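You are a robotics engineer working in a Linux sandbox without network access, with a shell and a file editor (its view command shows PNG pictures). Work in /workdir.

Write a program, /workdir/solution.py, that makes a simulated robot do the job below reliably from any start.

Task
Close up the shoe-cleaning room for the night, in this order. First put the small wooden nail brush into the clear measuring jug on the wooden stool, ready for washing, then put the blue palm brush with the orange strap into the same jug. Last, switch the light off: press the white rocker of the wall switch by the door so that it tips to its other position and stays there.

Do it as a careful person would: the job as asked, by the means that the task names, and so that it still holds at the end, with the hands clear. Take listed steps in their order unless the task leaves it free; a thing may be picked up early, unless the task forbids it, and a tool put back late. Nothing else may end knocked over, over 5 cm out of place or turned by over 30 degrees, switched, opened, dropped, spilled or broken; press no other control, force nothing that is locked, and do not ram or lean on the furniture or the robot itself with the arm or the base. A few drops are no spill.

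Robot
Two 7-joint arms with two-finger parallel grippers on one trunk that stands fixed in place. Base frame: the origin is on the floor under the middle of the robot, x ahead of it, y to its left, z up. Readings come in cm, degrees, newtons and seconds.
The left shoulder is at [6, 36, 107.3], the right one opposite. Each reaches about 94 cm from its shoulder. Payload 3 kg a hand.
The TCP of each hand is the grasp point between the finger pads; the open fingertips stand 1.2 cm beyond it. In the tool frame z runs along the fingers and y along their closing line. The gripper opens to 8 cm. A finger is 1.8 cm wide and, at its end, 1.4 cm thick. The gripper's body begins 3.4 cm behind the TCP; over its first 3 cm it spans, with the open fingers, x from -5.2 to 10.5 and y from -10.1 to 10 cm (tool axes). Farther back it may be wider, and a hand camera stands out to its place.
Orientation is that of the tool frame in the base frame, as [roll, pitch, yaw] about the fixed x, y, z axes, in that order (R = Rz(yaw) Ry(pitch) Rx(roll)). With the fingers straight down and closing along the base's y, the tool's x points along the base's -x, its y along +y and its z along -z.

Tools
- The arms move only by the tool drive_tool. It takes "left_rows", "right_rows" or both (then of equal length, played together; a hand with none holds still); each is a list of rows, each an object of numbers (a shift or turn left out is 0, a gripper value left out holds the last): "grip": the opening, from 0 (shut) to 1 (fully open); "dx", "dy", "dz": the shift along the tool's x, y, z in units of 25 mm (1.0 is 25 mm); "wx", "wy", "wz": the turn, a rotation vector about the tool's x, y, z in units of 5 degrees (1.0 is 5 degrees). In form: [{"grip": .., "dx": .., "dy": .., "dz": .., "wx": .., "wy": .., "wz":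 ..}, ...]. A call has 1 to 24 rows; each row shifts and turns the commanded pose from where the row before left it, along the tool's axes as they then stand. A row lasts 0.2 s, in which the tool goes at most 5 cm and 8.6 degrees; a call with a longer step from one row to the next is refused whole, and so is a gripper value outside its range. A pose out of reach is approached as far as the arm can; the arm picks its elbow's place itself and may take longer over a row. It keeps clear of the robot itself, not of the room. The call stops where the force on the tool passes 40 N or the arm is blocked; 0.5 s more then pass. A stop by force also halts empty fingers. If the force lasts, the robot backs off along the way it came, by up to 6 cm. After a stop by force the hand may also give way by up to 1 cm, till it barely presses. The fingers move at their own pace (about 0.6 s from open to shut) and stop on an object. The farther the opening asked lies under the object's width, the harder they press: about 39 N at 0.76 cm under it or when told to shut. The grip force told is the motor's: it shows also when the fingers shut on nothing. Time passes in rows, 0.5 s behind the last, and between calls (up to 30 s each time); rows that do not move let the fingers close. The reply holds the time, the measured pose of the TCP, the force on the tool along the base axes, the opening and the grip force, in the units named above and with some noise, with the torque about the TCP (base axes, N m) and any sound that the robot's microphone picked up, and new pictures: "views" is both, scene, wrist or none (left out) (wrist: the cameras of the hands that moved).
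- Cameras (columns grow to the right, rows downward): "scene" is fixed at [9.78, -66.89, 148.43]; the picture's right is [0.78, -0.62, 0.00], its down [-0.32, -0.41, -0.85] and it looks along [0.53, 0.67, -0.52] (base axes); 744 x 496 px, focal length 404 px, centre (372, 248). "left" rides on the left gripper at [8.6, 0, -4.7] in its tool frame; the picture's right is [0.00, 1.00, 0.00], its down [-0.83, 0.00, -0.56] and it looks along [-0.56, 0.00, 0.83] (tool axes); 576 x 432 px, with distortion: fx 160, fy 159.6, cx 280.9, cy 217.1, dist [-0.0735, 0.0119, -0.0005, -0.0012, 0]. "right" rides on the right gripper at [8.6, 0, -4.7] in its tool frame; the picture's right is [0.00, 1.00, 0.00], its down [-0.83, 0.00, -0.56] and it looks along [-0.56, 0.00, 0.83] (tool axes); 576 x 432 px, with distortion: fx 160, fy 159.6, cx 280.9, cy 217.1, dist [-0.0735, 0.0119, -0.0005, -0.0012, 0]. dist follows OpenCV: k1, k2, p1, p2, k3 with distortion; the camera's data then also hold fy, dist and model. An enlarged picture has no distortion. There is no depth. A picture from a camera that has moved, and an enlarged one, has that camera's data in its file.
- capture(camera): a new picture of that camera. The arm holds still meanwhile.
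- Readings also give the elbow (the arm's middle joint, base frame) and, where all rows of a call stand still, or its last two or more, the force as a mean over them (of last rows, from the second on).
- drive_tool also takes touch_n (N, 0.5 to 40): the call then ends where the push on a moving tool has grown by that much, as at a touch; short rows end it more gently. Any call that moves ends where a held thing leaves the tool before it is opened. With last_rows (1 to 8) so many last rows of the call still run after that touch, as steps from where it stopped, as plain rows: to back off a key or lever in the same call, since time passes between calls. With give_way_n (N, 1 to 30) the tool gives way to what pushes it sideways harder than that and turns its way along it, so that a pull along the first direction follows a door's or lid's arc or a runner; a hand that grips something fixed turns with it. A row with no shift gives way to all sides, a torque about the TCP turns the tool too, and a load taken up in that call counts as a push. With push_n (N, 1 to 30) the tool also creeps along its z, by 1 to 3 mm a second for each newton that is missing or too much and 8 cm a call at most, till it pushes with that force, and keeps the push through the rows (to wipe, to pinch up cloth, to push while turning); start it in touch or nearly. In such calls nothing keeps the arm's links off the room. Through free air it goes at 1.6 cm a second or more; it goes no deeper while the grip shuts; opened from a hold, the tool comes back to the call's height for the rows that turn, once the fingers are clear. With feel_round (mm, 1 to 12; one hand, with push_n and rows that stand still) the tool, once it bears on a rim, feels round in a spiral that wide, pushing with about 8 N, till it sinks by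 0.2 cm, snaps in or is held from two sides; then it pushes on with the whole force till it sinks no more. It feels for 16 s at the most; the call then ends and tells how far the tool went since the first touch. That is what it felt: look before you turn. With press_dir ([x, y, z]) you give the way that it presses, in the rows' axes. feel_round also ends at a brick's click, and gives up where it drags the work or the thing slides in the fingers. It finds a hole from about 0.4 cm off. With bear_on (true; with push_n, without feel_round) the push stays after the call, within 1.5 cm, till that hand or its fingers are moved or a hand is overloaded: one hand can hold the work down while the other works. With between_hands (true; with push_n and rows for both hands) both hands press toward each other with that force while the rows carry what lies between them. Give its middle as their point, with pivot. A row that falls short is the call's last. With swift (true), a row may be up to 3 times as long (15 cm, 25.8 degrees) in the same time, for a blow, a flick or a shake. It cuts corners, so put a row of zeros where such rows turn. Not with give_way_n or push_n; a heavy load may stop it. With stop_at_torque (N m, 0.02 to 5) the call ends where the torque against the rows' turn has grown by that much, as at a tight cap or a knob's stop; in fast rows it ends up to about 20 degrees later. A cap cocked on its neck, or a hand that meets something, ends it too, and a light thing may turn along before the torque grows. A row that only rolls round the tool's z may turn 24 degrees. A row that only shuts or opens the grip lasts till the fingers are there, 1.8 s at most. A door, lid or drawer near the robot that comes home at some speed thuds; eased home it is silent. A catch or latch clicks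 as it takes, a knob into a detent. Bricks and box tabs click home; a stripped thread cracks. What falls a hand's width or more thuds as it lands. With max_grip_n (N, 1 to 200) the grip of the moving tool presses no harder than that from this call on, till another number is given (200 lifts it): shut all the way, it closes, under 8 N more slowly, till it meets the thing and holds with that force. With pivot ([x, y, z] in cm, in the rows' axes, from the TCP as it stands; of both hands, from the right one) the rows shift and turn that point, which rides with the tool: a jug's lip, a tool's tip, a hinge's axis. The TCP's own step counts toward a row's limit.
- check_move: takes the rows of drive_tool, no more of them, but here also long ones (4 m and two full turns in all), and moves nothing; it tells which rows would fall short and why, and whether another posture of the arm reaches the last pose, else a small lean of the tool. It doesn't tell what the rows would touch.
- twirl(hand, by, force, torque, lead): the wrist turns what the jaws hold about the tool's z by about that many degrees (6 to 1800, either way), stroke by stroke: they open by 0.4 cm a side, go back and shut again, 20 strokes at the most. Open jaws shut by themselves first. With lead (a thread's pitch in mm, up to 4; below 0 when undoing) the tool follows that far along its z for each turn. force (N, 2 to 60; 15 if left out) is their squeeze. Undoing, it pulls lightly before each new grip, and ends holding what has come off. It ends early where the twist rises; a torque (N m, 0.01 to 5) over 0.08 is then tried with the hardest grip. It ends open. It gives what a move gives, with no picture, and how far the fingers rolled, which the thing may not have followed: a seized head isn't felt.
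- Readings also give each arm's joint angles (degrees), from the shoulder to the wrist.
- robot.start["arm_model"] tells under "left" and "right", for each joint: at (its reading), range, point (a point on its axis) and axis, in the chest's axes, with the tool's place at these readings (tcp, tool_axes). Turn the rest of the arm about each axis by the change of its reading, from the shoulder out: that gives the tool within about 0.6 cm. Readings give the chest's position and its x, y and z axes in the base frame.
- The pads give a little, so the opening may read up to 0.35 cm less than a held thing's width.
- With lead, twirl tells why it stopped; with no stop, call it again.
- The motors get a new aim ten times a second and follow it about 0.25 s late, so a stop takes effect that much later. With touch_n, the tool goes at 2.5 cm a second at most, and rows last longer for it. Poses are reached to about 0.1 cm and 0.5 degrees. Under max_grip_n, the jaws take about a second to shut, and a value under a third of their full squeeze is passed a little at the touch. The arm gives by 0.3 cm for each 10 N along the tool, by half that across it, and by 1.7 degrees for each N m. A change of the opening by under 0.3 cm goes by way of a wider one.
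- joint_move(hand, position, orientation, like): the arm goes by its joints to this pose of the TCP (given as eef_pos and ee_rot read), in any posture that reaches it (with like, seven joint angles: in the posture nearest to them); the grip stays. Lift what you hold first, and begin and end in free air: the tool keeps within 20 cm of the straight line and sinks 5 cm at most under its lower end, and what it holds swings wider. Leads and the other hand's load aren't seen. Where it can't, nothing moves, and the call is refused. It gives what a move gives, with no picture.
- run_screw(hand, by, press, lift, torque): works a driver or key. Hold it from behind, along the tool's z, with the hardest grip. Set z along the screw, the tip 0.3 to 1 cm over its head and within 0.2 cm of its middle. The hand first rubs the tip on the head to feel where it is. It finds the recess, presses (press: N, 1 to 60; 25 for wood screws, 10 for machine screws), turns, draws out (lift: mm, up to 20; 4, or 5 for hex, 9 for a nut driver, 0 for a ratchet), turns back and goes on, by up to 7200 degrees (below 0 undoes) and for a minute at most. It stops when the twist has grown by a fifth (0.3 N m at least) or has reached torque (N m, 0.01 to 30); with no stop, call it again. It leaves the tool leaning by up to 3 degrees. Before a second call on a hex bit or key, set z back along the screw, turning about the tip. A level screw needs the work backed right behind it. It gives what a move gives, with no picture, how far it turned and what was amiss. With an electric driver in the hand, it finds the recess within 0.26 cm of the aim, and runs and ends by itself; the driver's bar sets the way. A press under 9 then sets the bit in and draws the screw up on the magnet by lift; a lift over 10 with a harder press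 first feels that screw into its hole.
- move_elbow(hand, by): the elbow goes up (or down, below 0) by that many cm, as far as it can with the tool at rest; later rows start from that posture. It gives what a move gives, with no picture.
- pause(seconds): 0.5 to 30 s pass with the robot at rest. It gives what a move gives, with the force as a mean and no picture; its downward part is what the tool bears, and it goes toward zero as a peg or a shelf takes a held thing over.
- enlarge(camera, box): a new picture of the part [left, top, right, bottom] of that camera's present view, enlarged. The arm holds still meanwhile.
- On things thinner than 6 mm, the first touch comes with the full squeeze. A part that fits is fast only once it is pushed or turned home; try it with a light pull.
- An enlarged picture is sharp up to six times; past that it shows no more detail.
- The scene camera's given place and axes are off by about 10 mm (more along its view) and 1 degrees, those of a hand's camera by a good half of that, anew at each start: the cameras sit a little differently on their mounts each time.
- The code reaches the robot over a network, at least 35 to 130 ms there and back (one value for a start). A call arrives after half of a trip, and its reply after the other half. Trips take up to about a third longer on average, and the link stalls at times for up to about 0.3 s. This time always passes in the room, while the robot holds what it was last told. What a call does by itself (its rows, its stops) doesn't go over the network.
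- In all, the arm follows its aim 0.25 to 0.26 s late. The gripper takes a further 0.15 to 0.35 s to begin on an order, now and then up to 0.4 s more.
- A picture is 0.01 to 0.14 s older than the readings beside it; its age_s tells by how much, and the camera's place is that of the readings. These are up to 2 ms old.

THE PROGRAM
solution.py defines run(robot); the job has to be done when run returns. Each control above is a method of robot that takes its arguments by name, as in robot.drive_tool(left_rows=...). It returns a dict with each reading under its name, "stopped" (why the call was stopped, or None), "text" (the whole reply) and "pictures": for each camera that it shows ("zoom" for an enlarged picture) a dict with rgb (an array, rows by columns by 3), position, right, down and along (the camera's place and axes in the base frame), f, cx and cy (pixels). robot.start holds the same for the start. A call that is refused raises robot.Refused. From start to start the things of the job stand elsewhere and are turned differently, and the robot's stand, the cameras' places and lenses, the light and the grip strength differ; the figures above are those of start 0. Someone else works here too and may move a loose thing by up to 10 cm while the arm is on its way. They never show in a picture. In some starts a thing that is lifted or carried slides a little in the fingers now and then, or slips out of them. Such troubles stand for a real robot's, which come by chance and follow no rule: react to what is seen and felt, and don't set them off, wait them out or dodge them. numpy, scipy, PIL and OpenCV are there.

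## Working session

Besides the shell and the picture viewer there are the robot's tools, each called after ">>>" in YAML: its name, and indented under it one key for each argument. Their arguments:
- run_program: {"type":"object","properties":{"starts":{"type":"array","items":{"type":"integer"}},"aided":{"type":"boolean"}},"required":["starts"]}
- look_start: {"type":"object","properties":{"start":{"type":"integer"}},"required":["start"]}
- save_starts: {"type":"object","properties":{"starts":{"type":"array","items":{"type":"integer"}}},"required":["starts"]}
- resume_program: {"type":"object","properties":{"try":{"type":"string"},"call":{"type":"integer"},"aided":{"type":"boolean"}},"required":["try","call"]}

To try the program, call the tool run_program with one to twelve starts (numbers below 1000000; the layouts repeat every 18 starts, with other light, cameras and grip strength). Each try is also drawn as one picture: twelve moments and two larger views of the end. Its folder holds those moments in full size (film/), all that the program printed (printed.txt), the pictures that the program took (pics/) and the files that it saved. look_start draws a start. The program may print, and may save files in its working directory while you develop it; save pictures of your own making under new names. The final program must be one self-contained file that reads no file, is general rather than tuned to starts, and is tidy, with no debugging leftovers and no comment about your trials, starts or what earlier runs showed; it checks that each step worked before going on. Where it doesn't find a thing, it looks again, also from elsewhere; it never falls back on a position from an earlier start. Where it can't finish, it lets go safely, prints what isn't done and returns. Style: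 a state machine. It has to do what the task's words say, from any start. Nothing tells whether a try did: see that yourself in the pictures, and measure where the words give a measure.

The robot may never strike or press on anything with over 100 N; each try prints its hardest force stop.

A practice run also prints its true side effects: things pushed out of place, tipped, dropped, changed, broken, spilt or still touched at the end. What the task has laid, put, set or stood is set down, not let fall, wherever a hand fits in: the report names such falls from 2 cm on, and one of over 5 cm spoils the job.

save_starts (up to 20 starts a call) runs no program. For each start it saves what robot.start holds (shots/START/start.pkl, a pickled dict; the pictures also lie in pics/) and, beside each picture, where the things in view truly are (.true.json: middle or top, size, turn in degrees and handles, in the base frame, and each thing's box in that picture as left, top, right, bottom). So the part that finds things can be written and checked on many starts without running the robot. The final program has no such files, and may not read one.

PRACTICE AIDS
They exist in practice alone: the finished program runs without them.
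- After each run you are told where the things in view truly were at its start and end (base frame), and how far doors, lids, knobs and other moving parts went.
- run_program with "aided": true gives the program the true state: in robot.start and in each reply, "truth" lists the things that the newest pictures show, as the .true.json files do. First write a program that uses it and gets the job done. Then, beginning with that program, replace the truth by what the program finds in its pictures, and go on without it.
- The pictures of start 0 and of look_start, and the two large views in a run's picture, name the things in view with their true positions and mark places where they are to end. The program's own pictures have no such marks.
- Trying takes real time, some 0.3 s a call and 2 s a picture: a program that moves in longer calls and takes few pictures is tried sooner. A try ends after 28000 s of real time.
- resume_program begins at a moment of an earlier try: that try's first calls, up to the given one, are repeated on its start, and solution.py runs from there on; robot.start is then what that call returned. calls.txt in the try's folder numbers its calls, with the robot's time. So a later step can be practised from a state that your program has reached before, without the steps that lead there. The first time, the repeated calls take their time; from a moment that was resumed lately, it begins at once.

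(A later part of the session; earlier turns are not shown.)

View /workdir/pics/scenes0.png

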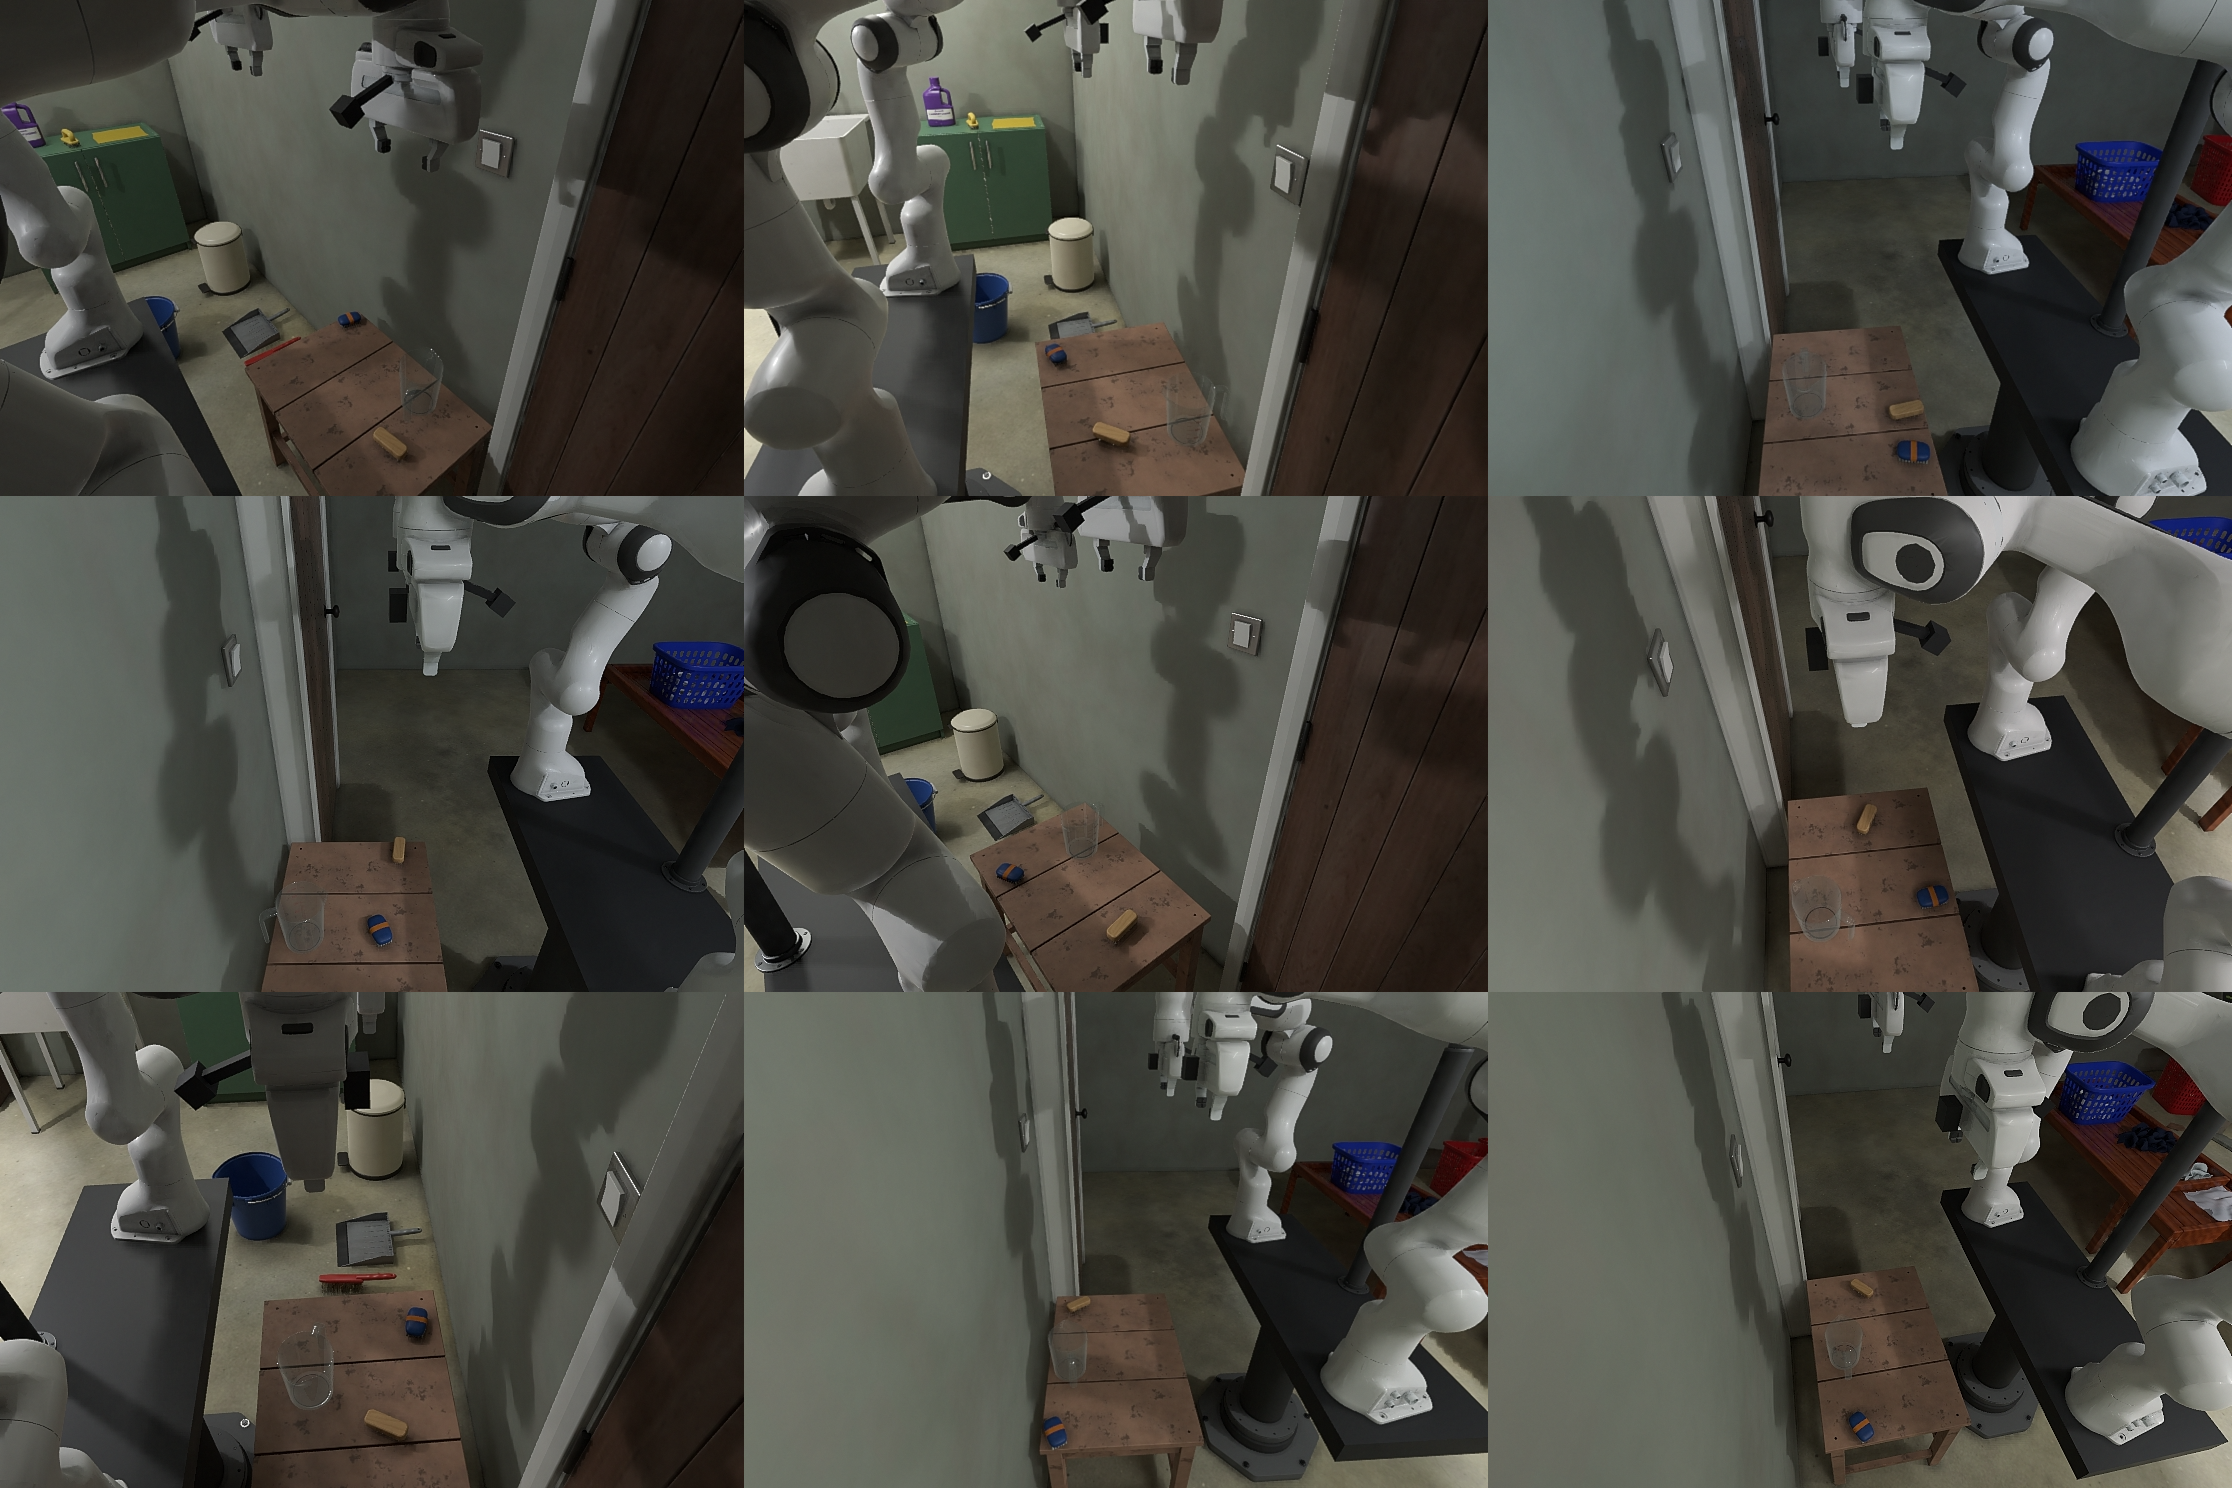

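View /workdir/pics/scenes1.png

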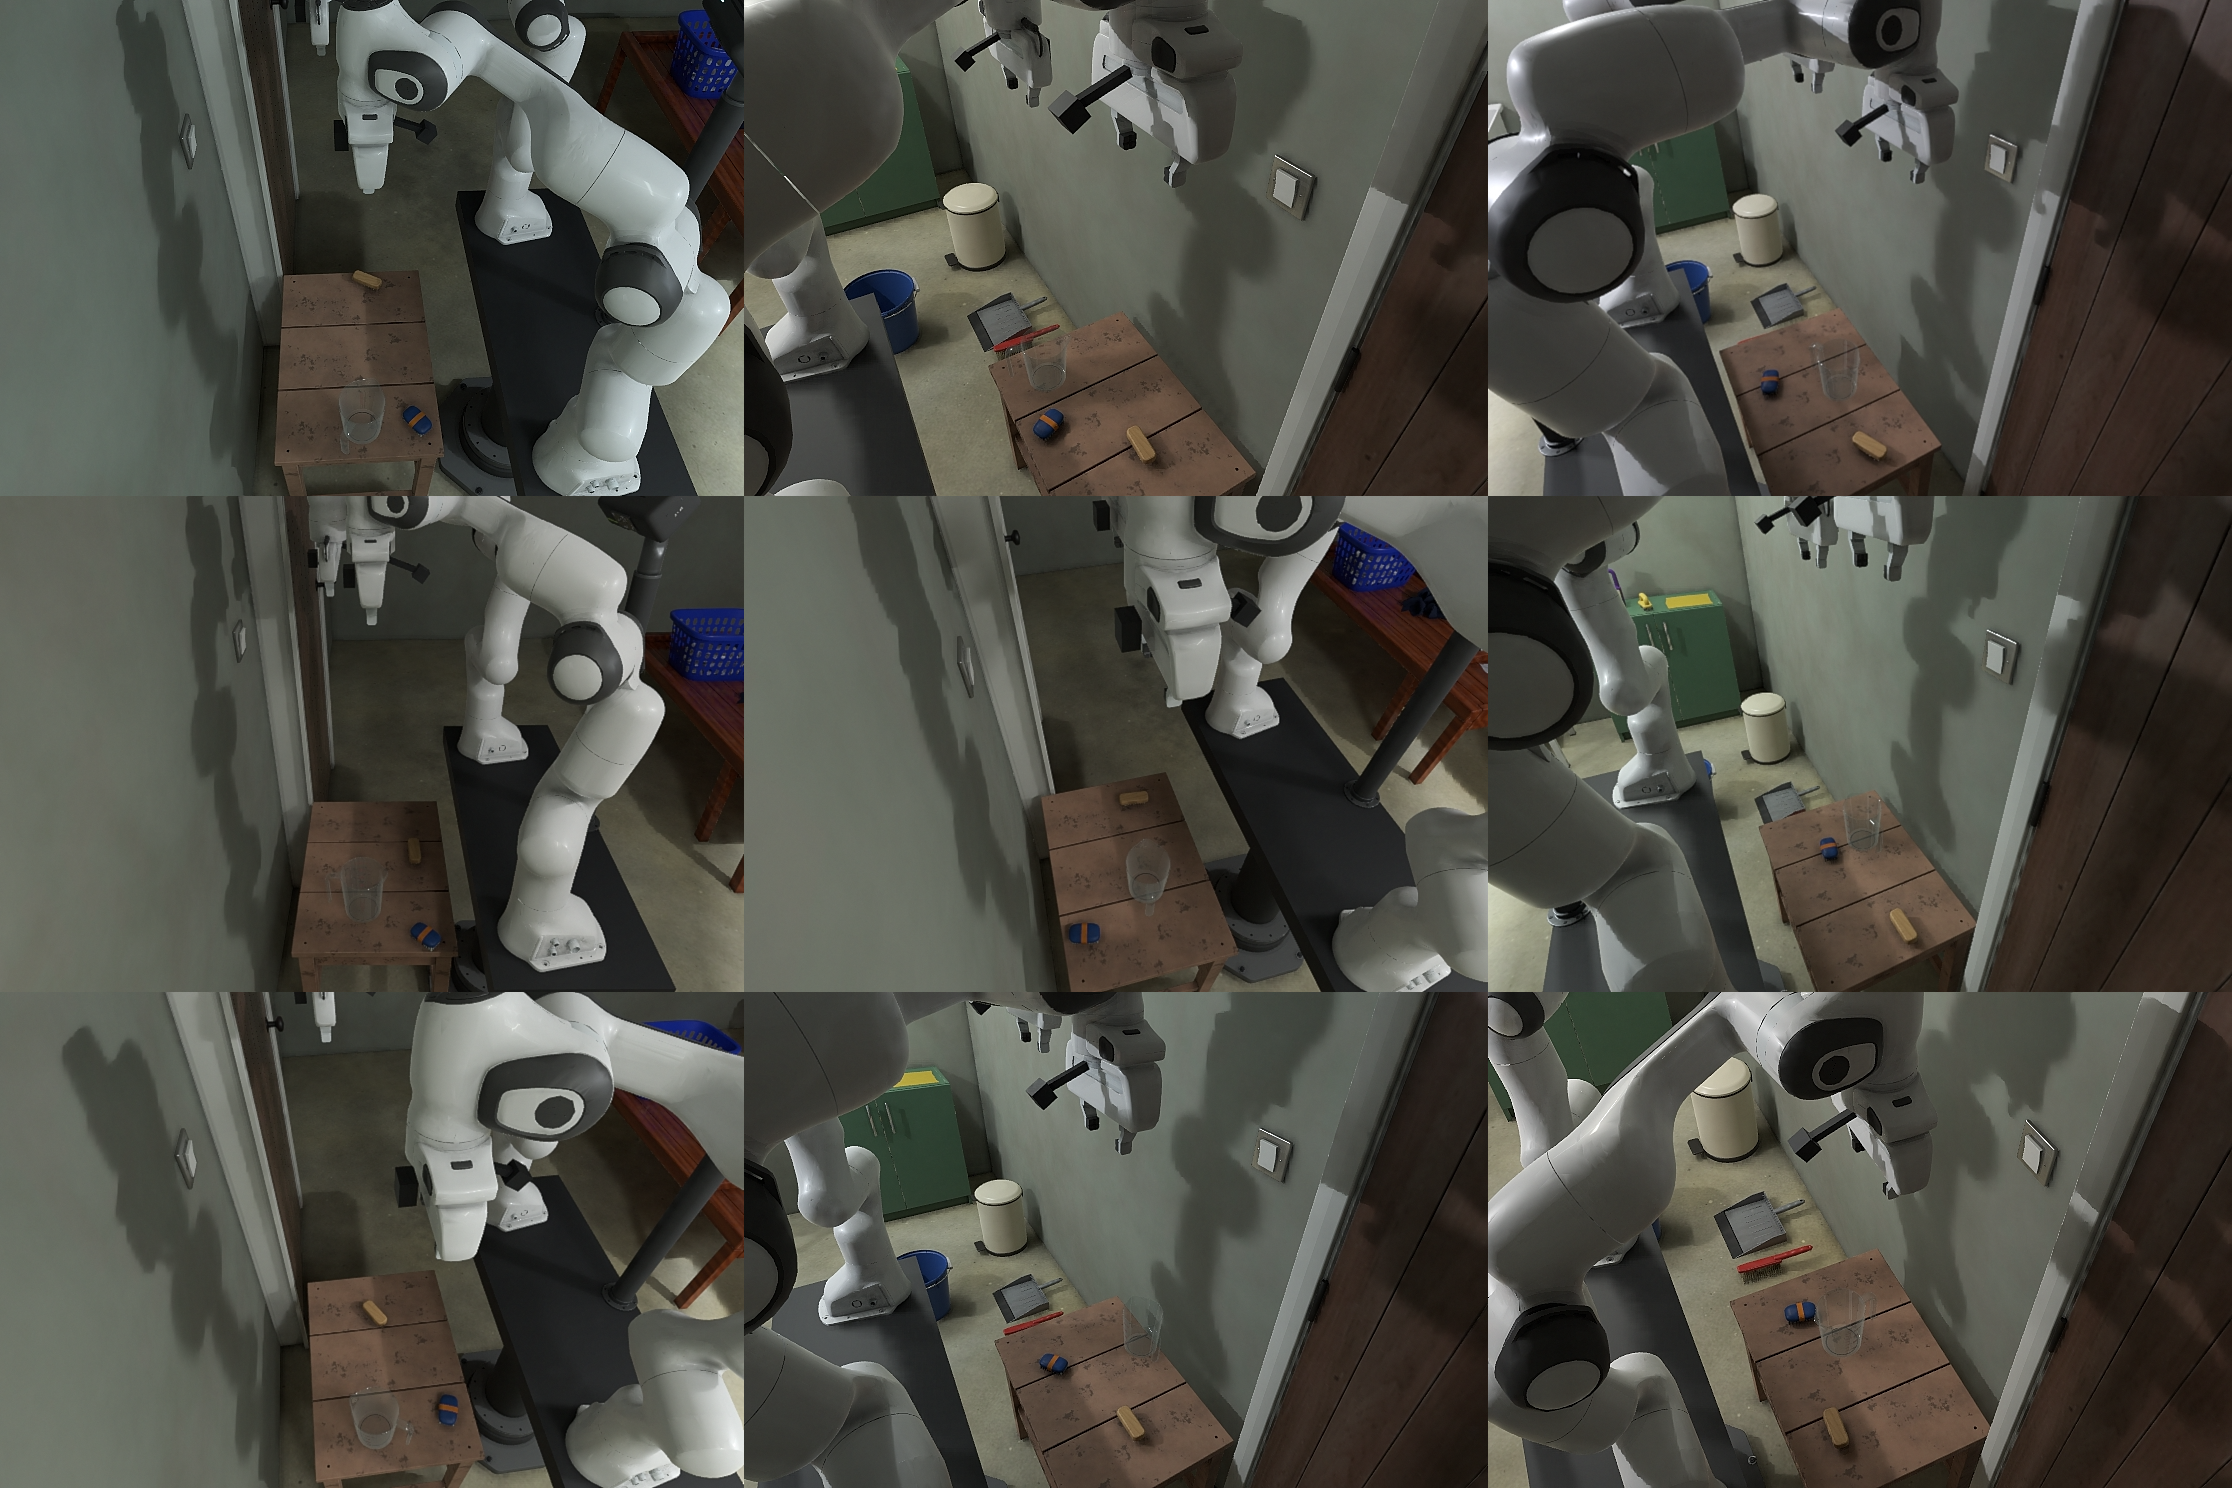

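```bash
cd /workdir; mkdir -p dev; cat > dev/base.py <<'E'
import numpy as np, pickle, json
from scipy.spatial.transform import Rotation as Rot
def pose(r,h):
    return np.array(r[h+'_eef_pos'],float), Rot.from_euler('xyz',r[h+'_ee_rot'],degrees=True).as_matrix()
def rows_to(p0,R0,p1,R1,step=4.0,ang=7.0,grip=None):
    w=Rot.from_matrix(R0.T@R1).as_rotvec()
    n=max(1,int(np.ceil(max(np.linalg.norm(p1-p0)/step,np.degrees(np.linalg.norm(w))/ang))))
    rows=[];R=R0
    for i in range(n):
        d=R.T@((p1-p0)/n)/2.5; ww=np.degrees(w/n)/5
        row=dict(dx=d[0],dy=d[1],dz=d[2],wx=ww[0],wy=ww[1],wz=ww[2])
        if grip is not None: row['grip']=grip
        rows.append({k:float(v) for k,v in row.items()})
        R=R@Rot.from_rotvec(w/n).as_matrix()
    return rows
DOWN=np.diag([-1.,1,-1])
def Rz(a): return Rot.from_euler('z',a,degrees=True).as_matrix()
def Ry(a): return Rot.from_euler('y',a,degrees=True).as_matrix()
def Rx(a): return Rot.from_euler('x',a,degrees=True).as_matrix()
class B:
    def __init__(s,robot): s.r=robot; s.last=robot.start; s.n=0
    def go(s,h,p,R=None,step=4.0,ang=7.0,grip=None,views='none',**kw):
        p0,R0=pose(s.last,h)
        if R is None: R=R0
        rows=rows_to(p0,R0,np.array(p,float),R,step,ang,grip)
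        for i in range(0,len(rows),24):
            s.last=s.r.drive_tool(**{h+'_rows':rows[i:i+24]},views=views if i+24>=len(rows) else 'none',**kw)
            if s.last['stopped']: print('STOP',s.last['stopped']); break
        q,Q=pose(s.last,h)
        print(h,'t',s.last['t'],'at',q,'err',np.round(q-p,2),round(np.degrees(Rot.from_matrix(Q.T@R).magnitude()),2),s.last[h+'_joint angles'],s.last[h+'_wrist_force'],s.last[h+'_width'])
        return s.last
    def grip(s,h,g,**kw):
        s.last=s.r.drive_tool(**{h+'_rows':[{'grip':g}]},**kw); print(s.last['text']); return s.last
    def thing(s,name,r=None):
        for t in (r or s.r.start)['truth']:
            if t['name']==name: return t
def project(pic,P):
    d=np.array(P,float)-pic['position']
    x,y,z=d@pic['right'],d@pic['down'],d@pic['along']
    x,y=x/z,y/z
    if 'dist' in pic:
        k1,k2,p1,p2,k3=pic['dist']; r2=x*x+y*y; g=1+k1*r2+k2*r2*r2+k3*r2**3
        x,y=x*g+2*p1*x*y+p2*(r2+2*x*x),y*g+p1*(r2+2*y*y)+2*p2*x*y
    return np.stack([pic['cx']+pic['f']*x,pic['cy']+pic.get('fy',pic['f'])*y],-1)
E
cat > dev/e1.py <<'E'
def run(robot):
    b=B(robot)
    print(type(robot.start['truth']), robot.start['truth'])
    jug=b.thing('measuring jug'); nb=b.thing('nail brush'); pb=b.thing('blue palm brush'); sw=b.thing('light switch rocker')
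    def zoom(cam,P,half):
        pic=robot.capture(camera=cam)['pictures'][cam]
        u,v=project(pic,P)
        r=robot.enlarge(camera=cam,box=[int(u-half),int(v-half*.75),int(u+half),int(v+half*.75)])
        z=r['pictures']['zoom']; print({k:(v if k!='rgb' else v.shape) for k,v in z.items()}, r['t'])
    zoom('scene',jug['centre'],60)
    zoom('scene',sw['centre'],40)
    zoom('right',sw['centre'],48)
    zoom('right',jug['centre'],48)
    h='right'
    b.go(h,[50,-20,95],DOWN@Ry(0))
    zoom(h,jug['centre'],48)
    c=np.array(nb['centre'])
    R=Rz(nb['yaw']%180)@DOWN
    b.go(h,c+[0,0,22],R)
    zoom(h,c,48)
    b.go(h,c+[0,0,5],R,views='both')
    zoom(h,c,100)
    b.go(h,c+[0,0,.6],R)
    b.grip(h,0,views='both')
    b.go(h,c+[0,0,20],R,views='both')
    J=np.array(jug['centre'][:2])-2.65*np.array([np.cos(np.radians(jug['yaw'])),np.sin(np.radians(jug['yaw']))])
    b.go(h,[*J,72],R,views='both')
    b.go(h,[*J,62.5],R,views='both',touch_n=3)
    zoom('scene',jug['centre'],60)
    b.grip(h,.6,views='both')
    zoom('scene',jug['centre'],60)
    b.go(h,[*J,80],R,views='both')
    zoom(h,jug['centre'],70)
E
cat dev/base.py dev/e1.py > solution.py
```

```text
(no output)
```

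>>> run_program:
  starts: [0]
  aided: true

```text
start 0: the program crashed; ended at 0 s after 2 calls; force stops 0; side effects: none; picture: runs/002_start0/film.png
truly, at the start (base frame, cm): nail brush middle [52.1, -20.2, 51.7], turned -80.0 degrees; measuring jug middle [66.4, -15.0, 57.2], turned -154.0 degrees; blue palm brush middle [71.6, 24.7, 51.4], turned -15.0 degrees; light switch rocker middle [83.6, -15.0, 119.3], turned to 7.0 degrees (shut -7.0, open 7.0)
truly, at the end (base frame, cm): nail brush middle [52.1, -20.2, 51.7], turned -80.0 degrees; measuring jug middle [66.4, -15.0, 57.2], turned -154.0 degrees; blue palm brush middle [71.6, 24.7, 51.4], turned -15.0 degrees; light switch rocker middle [83.6, -15.0, 119.3], turned to 7.0 degrees (shut -7.0, open 7.0)
truly, parts that move: light switch rocker turns from -7 (shut) to 7 (open) degrees: 7 at the start, 7 to 7 on the way, 7 at the end
<class 'list'> [{'name': 'nail brush', 'centre': [52.1, -20.2, 51.7], 'size': [9.5, 3.6, 3.4], 'yaw': -80.0, 'tilt': 0, 'foot_top_z': [50.0, 53.4]}, {'name': 'measuring jug', 'centre': [66.4, -15.0, 57.2], 'size': [17.3, 12.0, 14.5], 'yaw': -154.0, 'tilt': 0, 'foot_top_z': [50.0, 64.5], 'handles': [[59.2, -18.6, 58.0]]}, {'name': 'blue palm brush', 'centre': [71.6, 24.7, 51.4], 'size': [8.2, 5.0, 2.9], 'yaw': -15.0, 'tilt': 0, 'foot_top_z': [50.0, 52.9]}, {'name': 'light switch rocker', 'centre': [83.6, -15.0, 119.3], 'handles': [[83.6, -15.0, 117.3]], 'moves': 'turns', 'axis': [0.0, -1.0, 0.0], 'pivot': [83.7, -15.0, 119.3], 'now': 7.0, 'shut_open': [-7.0, 7.0]}]
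Traceback (most recent call last):
  File "solution.py", line 54, in run
    zoom('scene',jug['centre'],60)
    ~~~~^^^^^^^^^^^^^^^^^^^^^^^^^^
  File "solution.py", line 53, in zoom
    z=r['pictures']['zoom']; print({k:(v if k!='rgb' else v.shape) for k,v in z.items()}, r['t'])
                                                                                          ~^^^^^
KeyError: 't'
```

```bash
cd /workdir; sed -i "s/, r\['t'\])/, r.keys())/" dev/e1.py; cat dev/base.py dev/e1.py > solution.py
```

```text
(no output)
```

>>> run_program:
  starts: [0]
  aided: true

```text
start 0: the program ran to its end; ended at 24 s after 30 calls; force stops 0; side effects: jug tipped; jug was pushed out of place; picture: runs/003_start0/film.png
truly, at the start (base frame, cm): nail brush middle [52.1, -20.2, 51.7], turned -80.0 degrees; measuring jug middle [66.4, -15.0, 57.2], turned -154.0 degrees; blue palm brush middle [71.6, 24.7, 51.4], turned -15.0 degrees; light switch rocker middle [83.6, -15.0, 119.3], turned to 7.0 degrees (shut -7.0, open 7.0)
truly, at the end (base frame, cm): nail brush middle [56.6, -18.5, 51.7], turned -84.0 degrees; measuring jug middle [66.8, -9.6, 54.8], turned -108.0 degrees; blue palm brush middle [71.6, 24.7, 51.4], turned -15.0 degrees; light switch rocker middle [83.6, -15.0, 119.3], turned to 7.0 degrees (shut -7.0, open 7.0)
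truly, parts that move: light switch rocker turns from -7 (shut) to 7 (open) degrees: 7 at the start, 7 to 7 on the way, 7 at the end
-0.17 -0.08 -0.18] 0.28 [3.4, 35.9, 10.6, 133.4, -29.7, 13.0, -58.9] [-0.2, -0.4, -0.5] 3.57
STOP stopped in row 5 (right hand): the held thing left the tool; the commanded pose is now the measured one
right t 15.8 at [ 68.76 -13.65  72.25] err [-0.02  0.19  0.25] 0.76 [4.0, 53.6, 16.8, 94.0, -22.6, 36.5, -67.3] [0.2, -0.1, -0.7] 0.0
right t 20.3 at [ 68.59 -13.82  62.57] err [-0.19  0.02  0.07] 0.25 [6.6, 66.6, 13.6, 85.6, -24.6, 30.8, -66.6] [-0.3, -0.1, 0.1] 0.0
{'position': array([  9.78, -66.89, 148.43]), 'right': array([ 0.7846, -0.62  ,  0.    ]), 'down': array([-0.3219, -0.4074, -0.8546]), 'along': array([ 0.5299,  0.6705, -0.5192]), 'f': 2223.8, 'cx': 129.5, 'cy': -512.5, 'age_s': 0.093, 'rgb': (496, 744, 3)} dict_keys(['stopped', 'text', '5.51 times; it has an f, cx and cy of its own', 'truth', 'pictures'])
t: 21.9
left_eef_pos: [45.32, 17.35, 136.8]
left_ee_rot: [180.0, 0.0, 180.0]
left_wrist_force: [0.4, 0.0, 1.0]
left_mean force: [0.14, -0.19, 0.29]
left_wrist_torque: [0.02, -0.06, -0.02]
left_width: 8.0
left_grip_force: 0.0
left_joint angles: [13.7, -15.6, 9.1, 90.9, 2.5, 104.5, 23.1]
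left_elbow: [5.04, 34.75, 140.15]
right_eef_pos: [68.56, -13.78, 62.59]
right_ee_rot: [-179.8, -0.2, -79.9]
right_wrist_force: [-0.3, -0.6, -0.1]
right_mean force: [-0.04, -0.31, -0.15]
right_wrist_torque: [-0.01, -0.02, 0.02]
right_width: 4.78
right_grip_force: 0.0
right_joint angles: [7.0, 66.4, 13.2, 86.0, -24.8, 30.4, -66.1]
right_elbow: [37.64, -30.09, 112.62]
right joints allow a turn about the tool's z of: [230.0, -160.0]
chest position: [-0.01, 0.01, 107.32]
chest axes: [[1.0, 0.0, 0.0], [0.0, 1.0, 0.0], [0.0, 0.0, 1.0]]
{'position': array([  9.78, -66.89, 148.43]), 'right': array([ 0.7846, -0.62  ,  0.    ]), 'down': array([-0.3219, -0.4074, -0.8546]), 'along': array([ 0.5299,  0.6705, -0.5192]), 'f': 2223.8, 'cx': 129.5, 'cy': -512.5, 'age_s': 0.066, 'rgb': (496, 744, 3)} dict_keys(['stopped', 'text', '5.51 times; it has an f, cx and cy of its own', 'truth', 'pictures'])
right t 23.8 at [ 68.89 -13.86  80.16] err [ 0.11 -0.02  0.16] 0.3 [1.5, 43.9, 19.7, 98.6, -20.6, 40.9, -68.4] [0.1, 0.2, -0.7] 4.78
{'position': array([ 70.46, -22.4 ,  84.87]), 'right': array([-0.9844, -0.1755, -0.0048]), 'down': array([-0.1474,  0.812 ,  0.5648]), 'along': array([-0.0952,  0.5566, -0.8252]), 'f': 627.4, 'cx': 219.1, 'cy': 435.4, 'age_s': 0.027, 'rgb': (435, 576, 3)} dict_keys(['stopped', 'text', '3.92 times; it has an f, cx and cy of its own', 'truth', 'pictures'])
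```

```bash
cd /workdir; ls runs/003_start0 runs/003_start0/*/; cat runs/003_start0/calls.txt; head -60 runs/003_start0/printed.txt
```

```text
runs/003_start0:
calls.txt
film
film.png
pics
printed.txt
solution.py

runs/003_start0/film/:
00_0s.png
01_0s.png
02_0s.png
03_9s.png
04_12s.png
05_14s.png
06_16s.png
07_20s.png
08_20s.png
09_22s.png
10_24s.png
11_24s.png

runs/003_start0/pics/:
000_left.json
000_left.png
000_right.json
000_right.png
000_scene.json
000_scene.png
001_scene.json
001_scene.png
002_zoom.json
002_zoom.png
003_scene.json
003_scene.png
004_zoom.json
004_zoom.png
005_right.json
005_right.png
006_zoom.json
006_zoom.png
007_right.json
007_right.png
008_zoom.json
008_zoom.png
010_right.json
010_right.png
011_zoom.json
011_zoom.png
014_right.json
014_right.png
015_zoom.json
015_zoom.png
016_right.json
016_right.png
016_scene.json
016_scene.png
017_right.json
017_right.png
018_zoom.json
018_zoom.png
020_right.json
020_right.png
020_scene.json
020_scene.png
021_right.json
021_right.png
021_scene.json
021_scene.png
022_right.json
022_right.png
022_scene.json
022_scene.png
023_right.json
023_right.png
023_scene.json
023_scene.png
024_scene.json
024_scene.png
025_zoom.json
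025_zoom.png
026_right.json
026_right.png
026_scene.json
026_scene.png
027_scene.json
027_scene.png
028_zoom.json
028_zoom.png
029_right.json
029_right.png
029_scene.json
029_scene.png
030_right.json
030_right.png
031_zoom.json
031_zoom.png
1 0.1 s capture
2 0.2 s enlarge
3 0.4 s capture
4 0.5 s enlarge
5 0.7 s capture
6 0.8 s enlarge
7 0.9 s capture
8 1.1 s enlarge
9 3.7 s drive_tool
10 3.8 s capture
11 4.0 s enlarge
12 7.6 s drive_tool
13 7.7 s capture
14 7.8 s enlarge
15 9.5 s drive_tool
16 9.6 s capture
17 9.8 s enlarge
18 10.8 s drive_tool
19 12.2 s drive_tool
20 13.8 s drive_tool
21 15.8 s drive_tool
22 20.3 s drive_tool
23 20.5 s capture
24 20.6 s enlarge
25 21.9 s drive_tool
26 22.0 s capture
27 22.1 s enlarge
28 23.8 s drive_tool
29 23.9 s capture
30 24.0 s enlarge
<class 'list'> [{'name': 'nail brush', 'centre': [52.1, -20.2, 51.7], 'size': [9.5, 3.6, 3.4], 'yaw': -80.0, 'tilt': 0, 'foot_top_z': [50.0, 53.4]}, {'name': 'measuring jug', 'centre': [66.4, -15.0, 57.2], 'size': [17.3, 12.0, 14.5], 'yaw': -154.0, 'tilt': 0, 'foot_top_z': [50.0, 64.5], 'handles': [[59.2, -18.6, 58.0]]}, {'name': 'blue palm brush', 'centre': [71.6, 24.7, 51.4], 'size': [8.2, 5.0, 2.9], 'yaw': -15.0, 'tilt': 0, 'foot_top_z': [50.0, 52.9]}, {'name': 'light switch rocker', 'centre': [83.6, -15.0, 119.3], 'handles': [[83.6, -15.0, 117.3]], 'moves': 'turns', 'axis': [0.0, -1.0, 0.0], 'pivot': [83.7, -15.0, 119.3], 'now': 7.0, 'shut_open': [-7.0, 7.0]}]
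{'position': array([  9.78, -66.89, 148.43]), 'right': array([ 0.7846, -0.62  ,  0.    ]), 'down': array([-0.3219, -0.4074, -0.8546]), 'along': array([ 0.5299,  0.6705, -0.5192]), 'f': 2223.8, 'cx': 129.5, 'cy': -512.5, 'age_s': 0.105, 'rgb': (496, 744, 3)} dict_keys(['stopped', 'text', '5.51 times; it has an f, cx and cy of its own', 'truth', 'pictures'])
{'position': array([  9.78, -66.89, 148.43]), 'right': array([ 0.7846, -0.62  ,  0.    ]), 'down': array([-0.3219, -0.4074, -0.8546]), 'along': array([ 0.5299,  0.6705, -0.5192]), 'f': 3335.6, 'cx': -586.9, 'cy': 1000.3, 'age_s': 0.109, 'rgb': (496, 744, 3)} dict_keys(['stopped', 'text', '8.27 times; it has an f, cx and cy of its own', 'truth', 'pictures'])
{'position': array([ 38.99, -26.9 , 135.16]), 'right': array([-5.e-04,  1.e+00, -6.e-04]), 'down': array([8.258e-01, 7.000e-04, 5.639e-01]), 'along': array([ 5.639e-01, -2.000e-04, -8.258e-01]), 'f': 824.6, 'cx': 21.9, 'cy': -393.5, 'age_s': 0.043, 'rgb': (435, 576, 3)} dict_keys(['stopped', 'text', '5.15 times; it has an f, cx and cy of its own', 'truth', 'pictures'])
{'position': array([ 38.99, -26.9 , 135.16]), 'right': array([-5.e-04,  1.e+00, -6.e-04]), 'down': array([8.258e-01, 7.000e-04, 5.639e-01]), 'along': array([ 5.639e-01, -2.000e-04, -8.258e-01]), 'f': 930.1, 'cx': 147.7, 'cy': 476.3, 'age_s': 0.035, 'rgb': (435, 576, 3)} dict_keys(['stopped', 'text', '5.81 times; it has an f, cx and cy of its own', 'truth', 'pictures'])
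right t 3.7 at [ 49.8  -20.08  95.05] err [-0.2  -0.08  0.05] 0.0 [8.0, -3.4, 12.0, 142.3, 1.0, 41.0, 19.2] [0.5, -0.7, 0.1] 7.98
{'position': array([ 41.24, -20.14,  99.76]), 'right': array([-7.e-04,  1.e+00, -3.e-04]), 'down': array([8.260e-01, 8.000e-04, 5.636e-01]), 'along': array([ 5.636e-01,  1.000e-04, -8.260e-01]), 'f': 945.0, 'cx': 189.7, 'cy': 284.7, 'age_s': 0.05, 'rgb': (435, 576, 3)} dict_keys(['stopped', 'text', '5.91 times; it has an f, cx and cy of its own', 'truth', 'pictures'])
right t 7.6 at [ 52.08 -20.23  73.78] err [-0.02 -0.03  0.08] 0.32 [1.9, 32.4, 12.6, 134.9, -26.7, 15.0, -61.8] [0.0, -0.6, -0.4] 7.98
{'position': array([ 53.61, -28.72,  78.44]), 'right': array([-9.843e-01, -1.765e-01, -2.000e-04]), 'down': array([-0.1461,  0.8143,  0.5618]), 'along': array([-0.099 ,  0.553 , -0.8273]), 'f': 935.3, 'cx': 292.8, 'cy': 499.8, 'age_s': 0.033, 'rgb': (435, 576, 3)} dict_keys(['stopped', 'text', '5.85 times; it has an f, cx and cy of its own', 'truth', 'pictures'])
right t 9.5 at [ 52.3  -19.95  56.7 ] err [0.2  0.25 0.  ] 0.62 [12.5, 60.9, 1.2, 117.3, -30.9, 1.7, -55.6] [-0.6, 0.4, 0.9] 7.98
{'position': array([ 53.73, -28.49,  61.38]), 'right': array([-0.986 , -0.1666, -0.0065]), 'down': array([-0.1413,  0.8139,  0.5636]), 'along': array([-0.0885,  0.5566, -0.826 ]), 'f': 436.5, 'cx': 277.5, 'cy': 161.3, 'age_s': 0.041, 'rgb': (435, 576, 3)} dict_keys(['stopped', 'text', '2.73 times; it has an f, cx and cy of its own', 'truth', 'pictures'])
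right t 10.8 at [ 52.03 -20.37  52.15] err [-0.07 -0.17 -0.15] 0.24 [13.4, 68.5, 0.1, 111.1, -30.9, 0.6, -55.8] [-0.4, -1.2, 0.6] 7.98
t: 12.2
left_eef_pos: [45.32, 17.35, 136.8]
left_ee_rot: [180.0, 0.0, 180.0]
left_wrist_force: [0.8, 0.2, 0.6]
left_mean force: [-0.08, -0.04, -0.17]
left_wrist_torque: [-0.01, -0.05, 0.0]
left_width: 8.0
left_grip_force: 0.1
left_joint angles: [13.7, -15.6, 9.1, 90.9, 2.5, 104.5, 23.1]
left_elbow: [5.01, 34.82, 139.87]
right_eef_pos: [52.02, -20.38, 52.16]
right_ee_rot: [179.9, -0.2, -79.9]
right_wrist_force: [-0.1, 0.3, -0.1]
right_mean force: [0.16, 0.08, 0.09]
right_wrist_torque: [0.0, -0.03, 0.02]
right_width: 3.57
right_grip_force: 39.2
right_joint angles: [13.4, 68.5, 0.1, 111.2, -30.9, 0.5, -55.7]
right_elbow: [37.45, -28.38, 111.37]
right joints allow a turn about the tool's z of: [250.0, -180.0]
chest position: [-0.01, 0.01, 107.32]
chest axes: [[1.0, 0.0, 0.0], [0.0, 1.0, 0.0], [0.0, 0.0, 1.0]]
right t 13.8 at [ 51.93 -20.28  71.52] err [-0.17 -0.08 -0.18] 0.28 [3.4, 35.9, 10.6, 133.4, -29.7, 13.0, -58.9] [-0.2, -0.4, -0.5] 3.57
STOP stopped in row 5 (right hand): the held thing left the tool; the commanded pose is now the measured one
right t 15.8 at [ 68.76 -13.65  72.25] err [-0.02  0.19  0.25] 0.76 [4.0, 53.6, 16.8, 94.0, -22.6, 36.5, -67.3] [0.2, -0.1, -0.7] 0.0
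right t 20.3 at [ 68.59 -13.82  62.57] err [-0.19  0.02  0.07] 0.25 [6.6, 66.6, 13.6, 85.6, -24.6, 30.8, -66.6] [-0.3, -0.1, 0.1] 0.0
{'position': array([  9.78, -66.89, 148.43]), 'right': array([ 0.7846, -0.62  ,  0.    ]), 'down': array([-0.3219, -0.4074, -0.8546]), 'along': array([ 0.5299,  0.6705, -0.5192]), 'f': 2223.8, 'cx': 129.5, 'cy': -512.5, 'age_s': 0.093, 'rgb': (496, 744, 3)} dict_keys(['stopped', 'text', '5.51 times; it has an f, cx and cy of its own', 'truth', 'pictures'])
t: 21.9
left_eef_pos: [45.32, 17.35, 136.8]
left_ee_rot: [180.0, 0.0, 180.0]
left_wrist_force: [0.4, 0.0, 1.0]
left_mean force: [0.14, -0.19, 0.29]
left_wrist_torque: [0.02, -0.06, -0.02]
left_width: 8.0
left_grip_force: 0.0
left_joint angles: [13.7, -15.6, 9.1, 90.9, 2.5, 104.5, 23.1]
left_elbow: [5.04, 34.75, 140.15]
right_eef_pos: [68.56, -13.78, 62.59]
right_ee_rot: [-179.8, -0.2, -79.9]
right_wrist_force: [-0.3, -0.6, -0.1]
right_mean force: [-0.04, -0.31, -0.15]
right_wrist_torque: [-0.01, -0.02, 0.02]
right_width: 4.78
right_grip_force: 0.0
right_joint angles: [7.0, 66.4, 13.2, 86.0, -24.8, 30.4, -66.1]
right_elbow: [37.64, -30.09, 112.62]
right joints allow a turn about the tool's z of: [230.0, -160.0]
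chest position: [-0.01, 0.01, 107.32]
```

View /workdir/runs/003_start0/film.png

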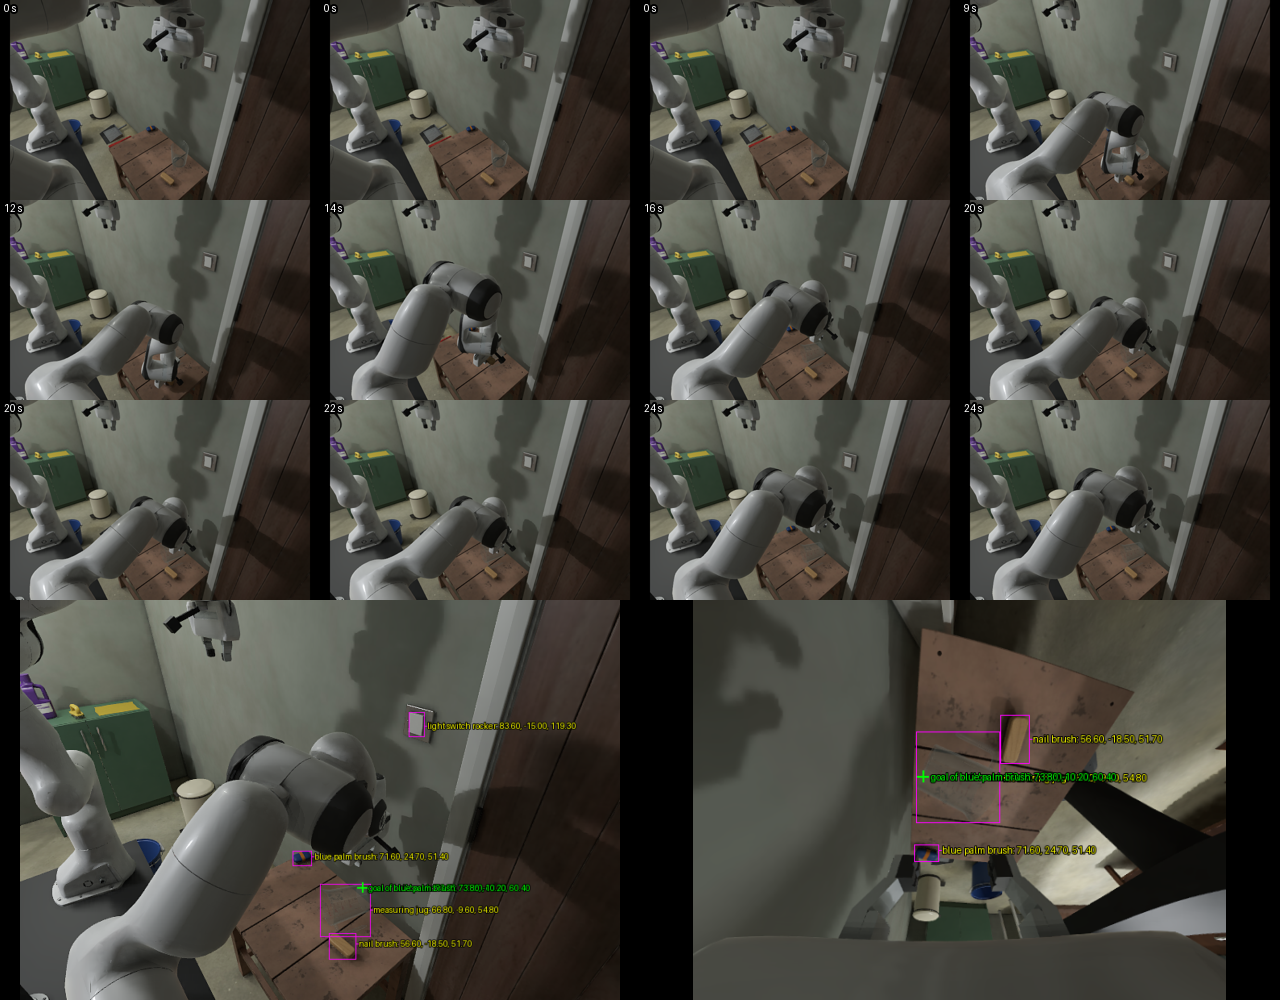

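```bash
cd /workdir; cat > mont.py <<'E'
import sys
from PIL import Image, ImageDraw
out=sys.argv[1]; cols=int(sys.argv[2]); fs=sys.argv[3:]
ims=[Image.open(f).convert('RGB') for f in fs]
w=max(i.width for i in ims); h=max(i.height for i in ims)
W=Image.new('RGB',(w*cols,h*((len(ims)+cols-1)//cols)))
for k,(i,f) in enumerate(zip(ims,fs)):
    ImageDraw.Draw(i).text((3,3),'/'.join(f.split('/')[-3:]),fill=(255,255,0))
    W.paste(i,((k%cols)*w,(k//cols)*h))
W.save(out)
E
P=runs/003_start0/pics; python3 mont.py pics/m.png 3 $P/002_zoom.png $P/004_zoom.png $P/006_zoom.png $P/008_zoom.png $P/010_right.png $P/011_zoom.png $P/014_right.png $P/015_zoom.png $P/016_right.png;  python3 mont.py pics/m2.png 3 $P/018_zoom.png $P/020_right.png $P/021_right.png $P/022_right.png $P/016_scene.png $P/020_scene.png $P/021_scene.png $P/025_zoom.png $P/031_zoom.png
```

```text
(no output)
```

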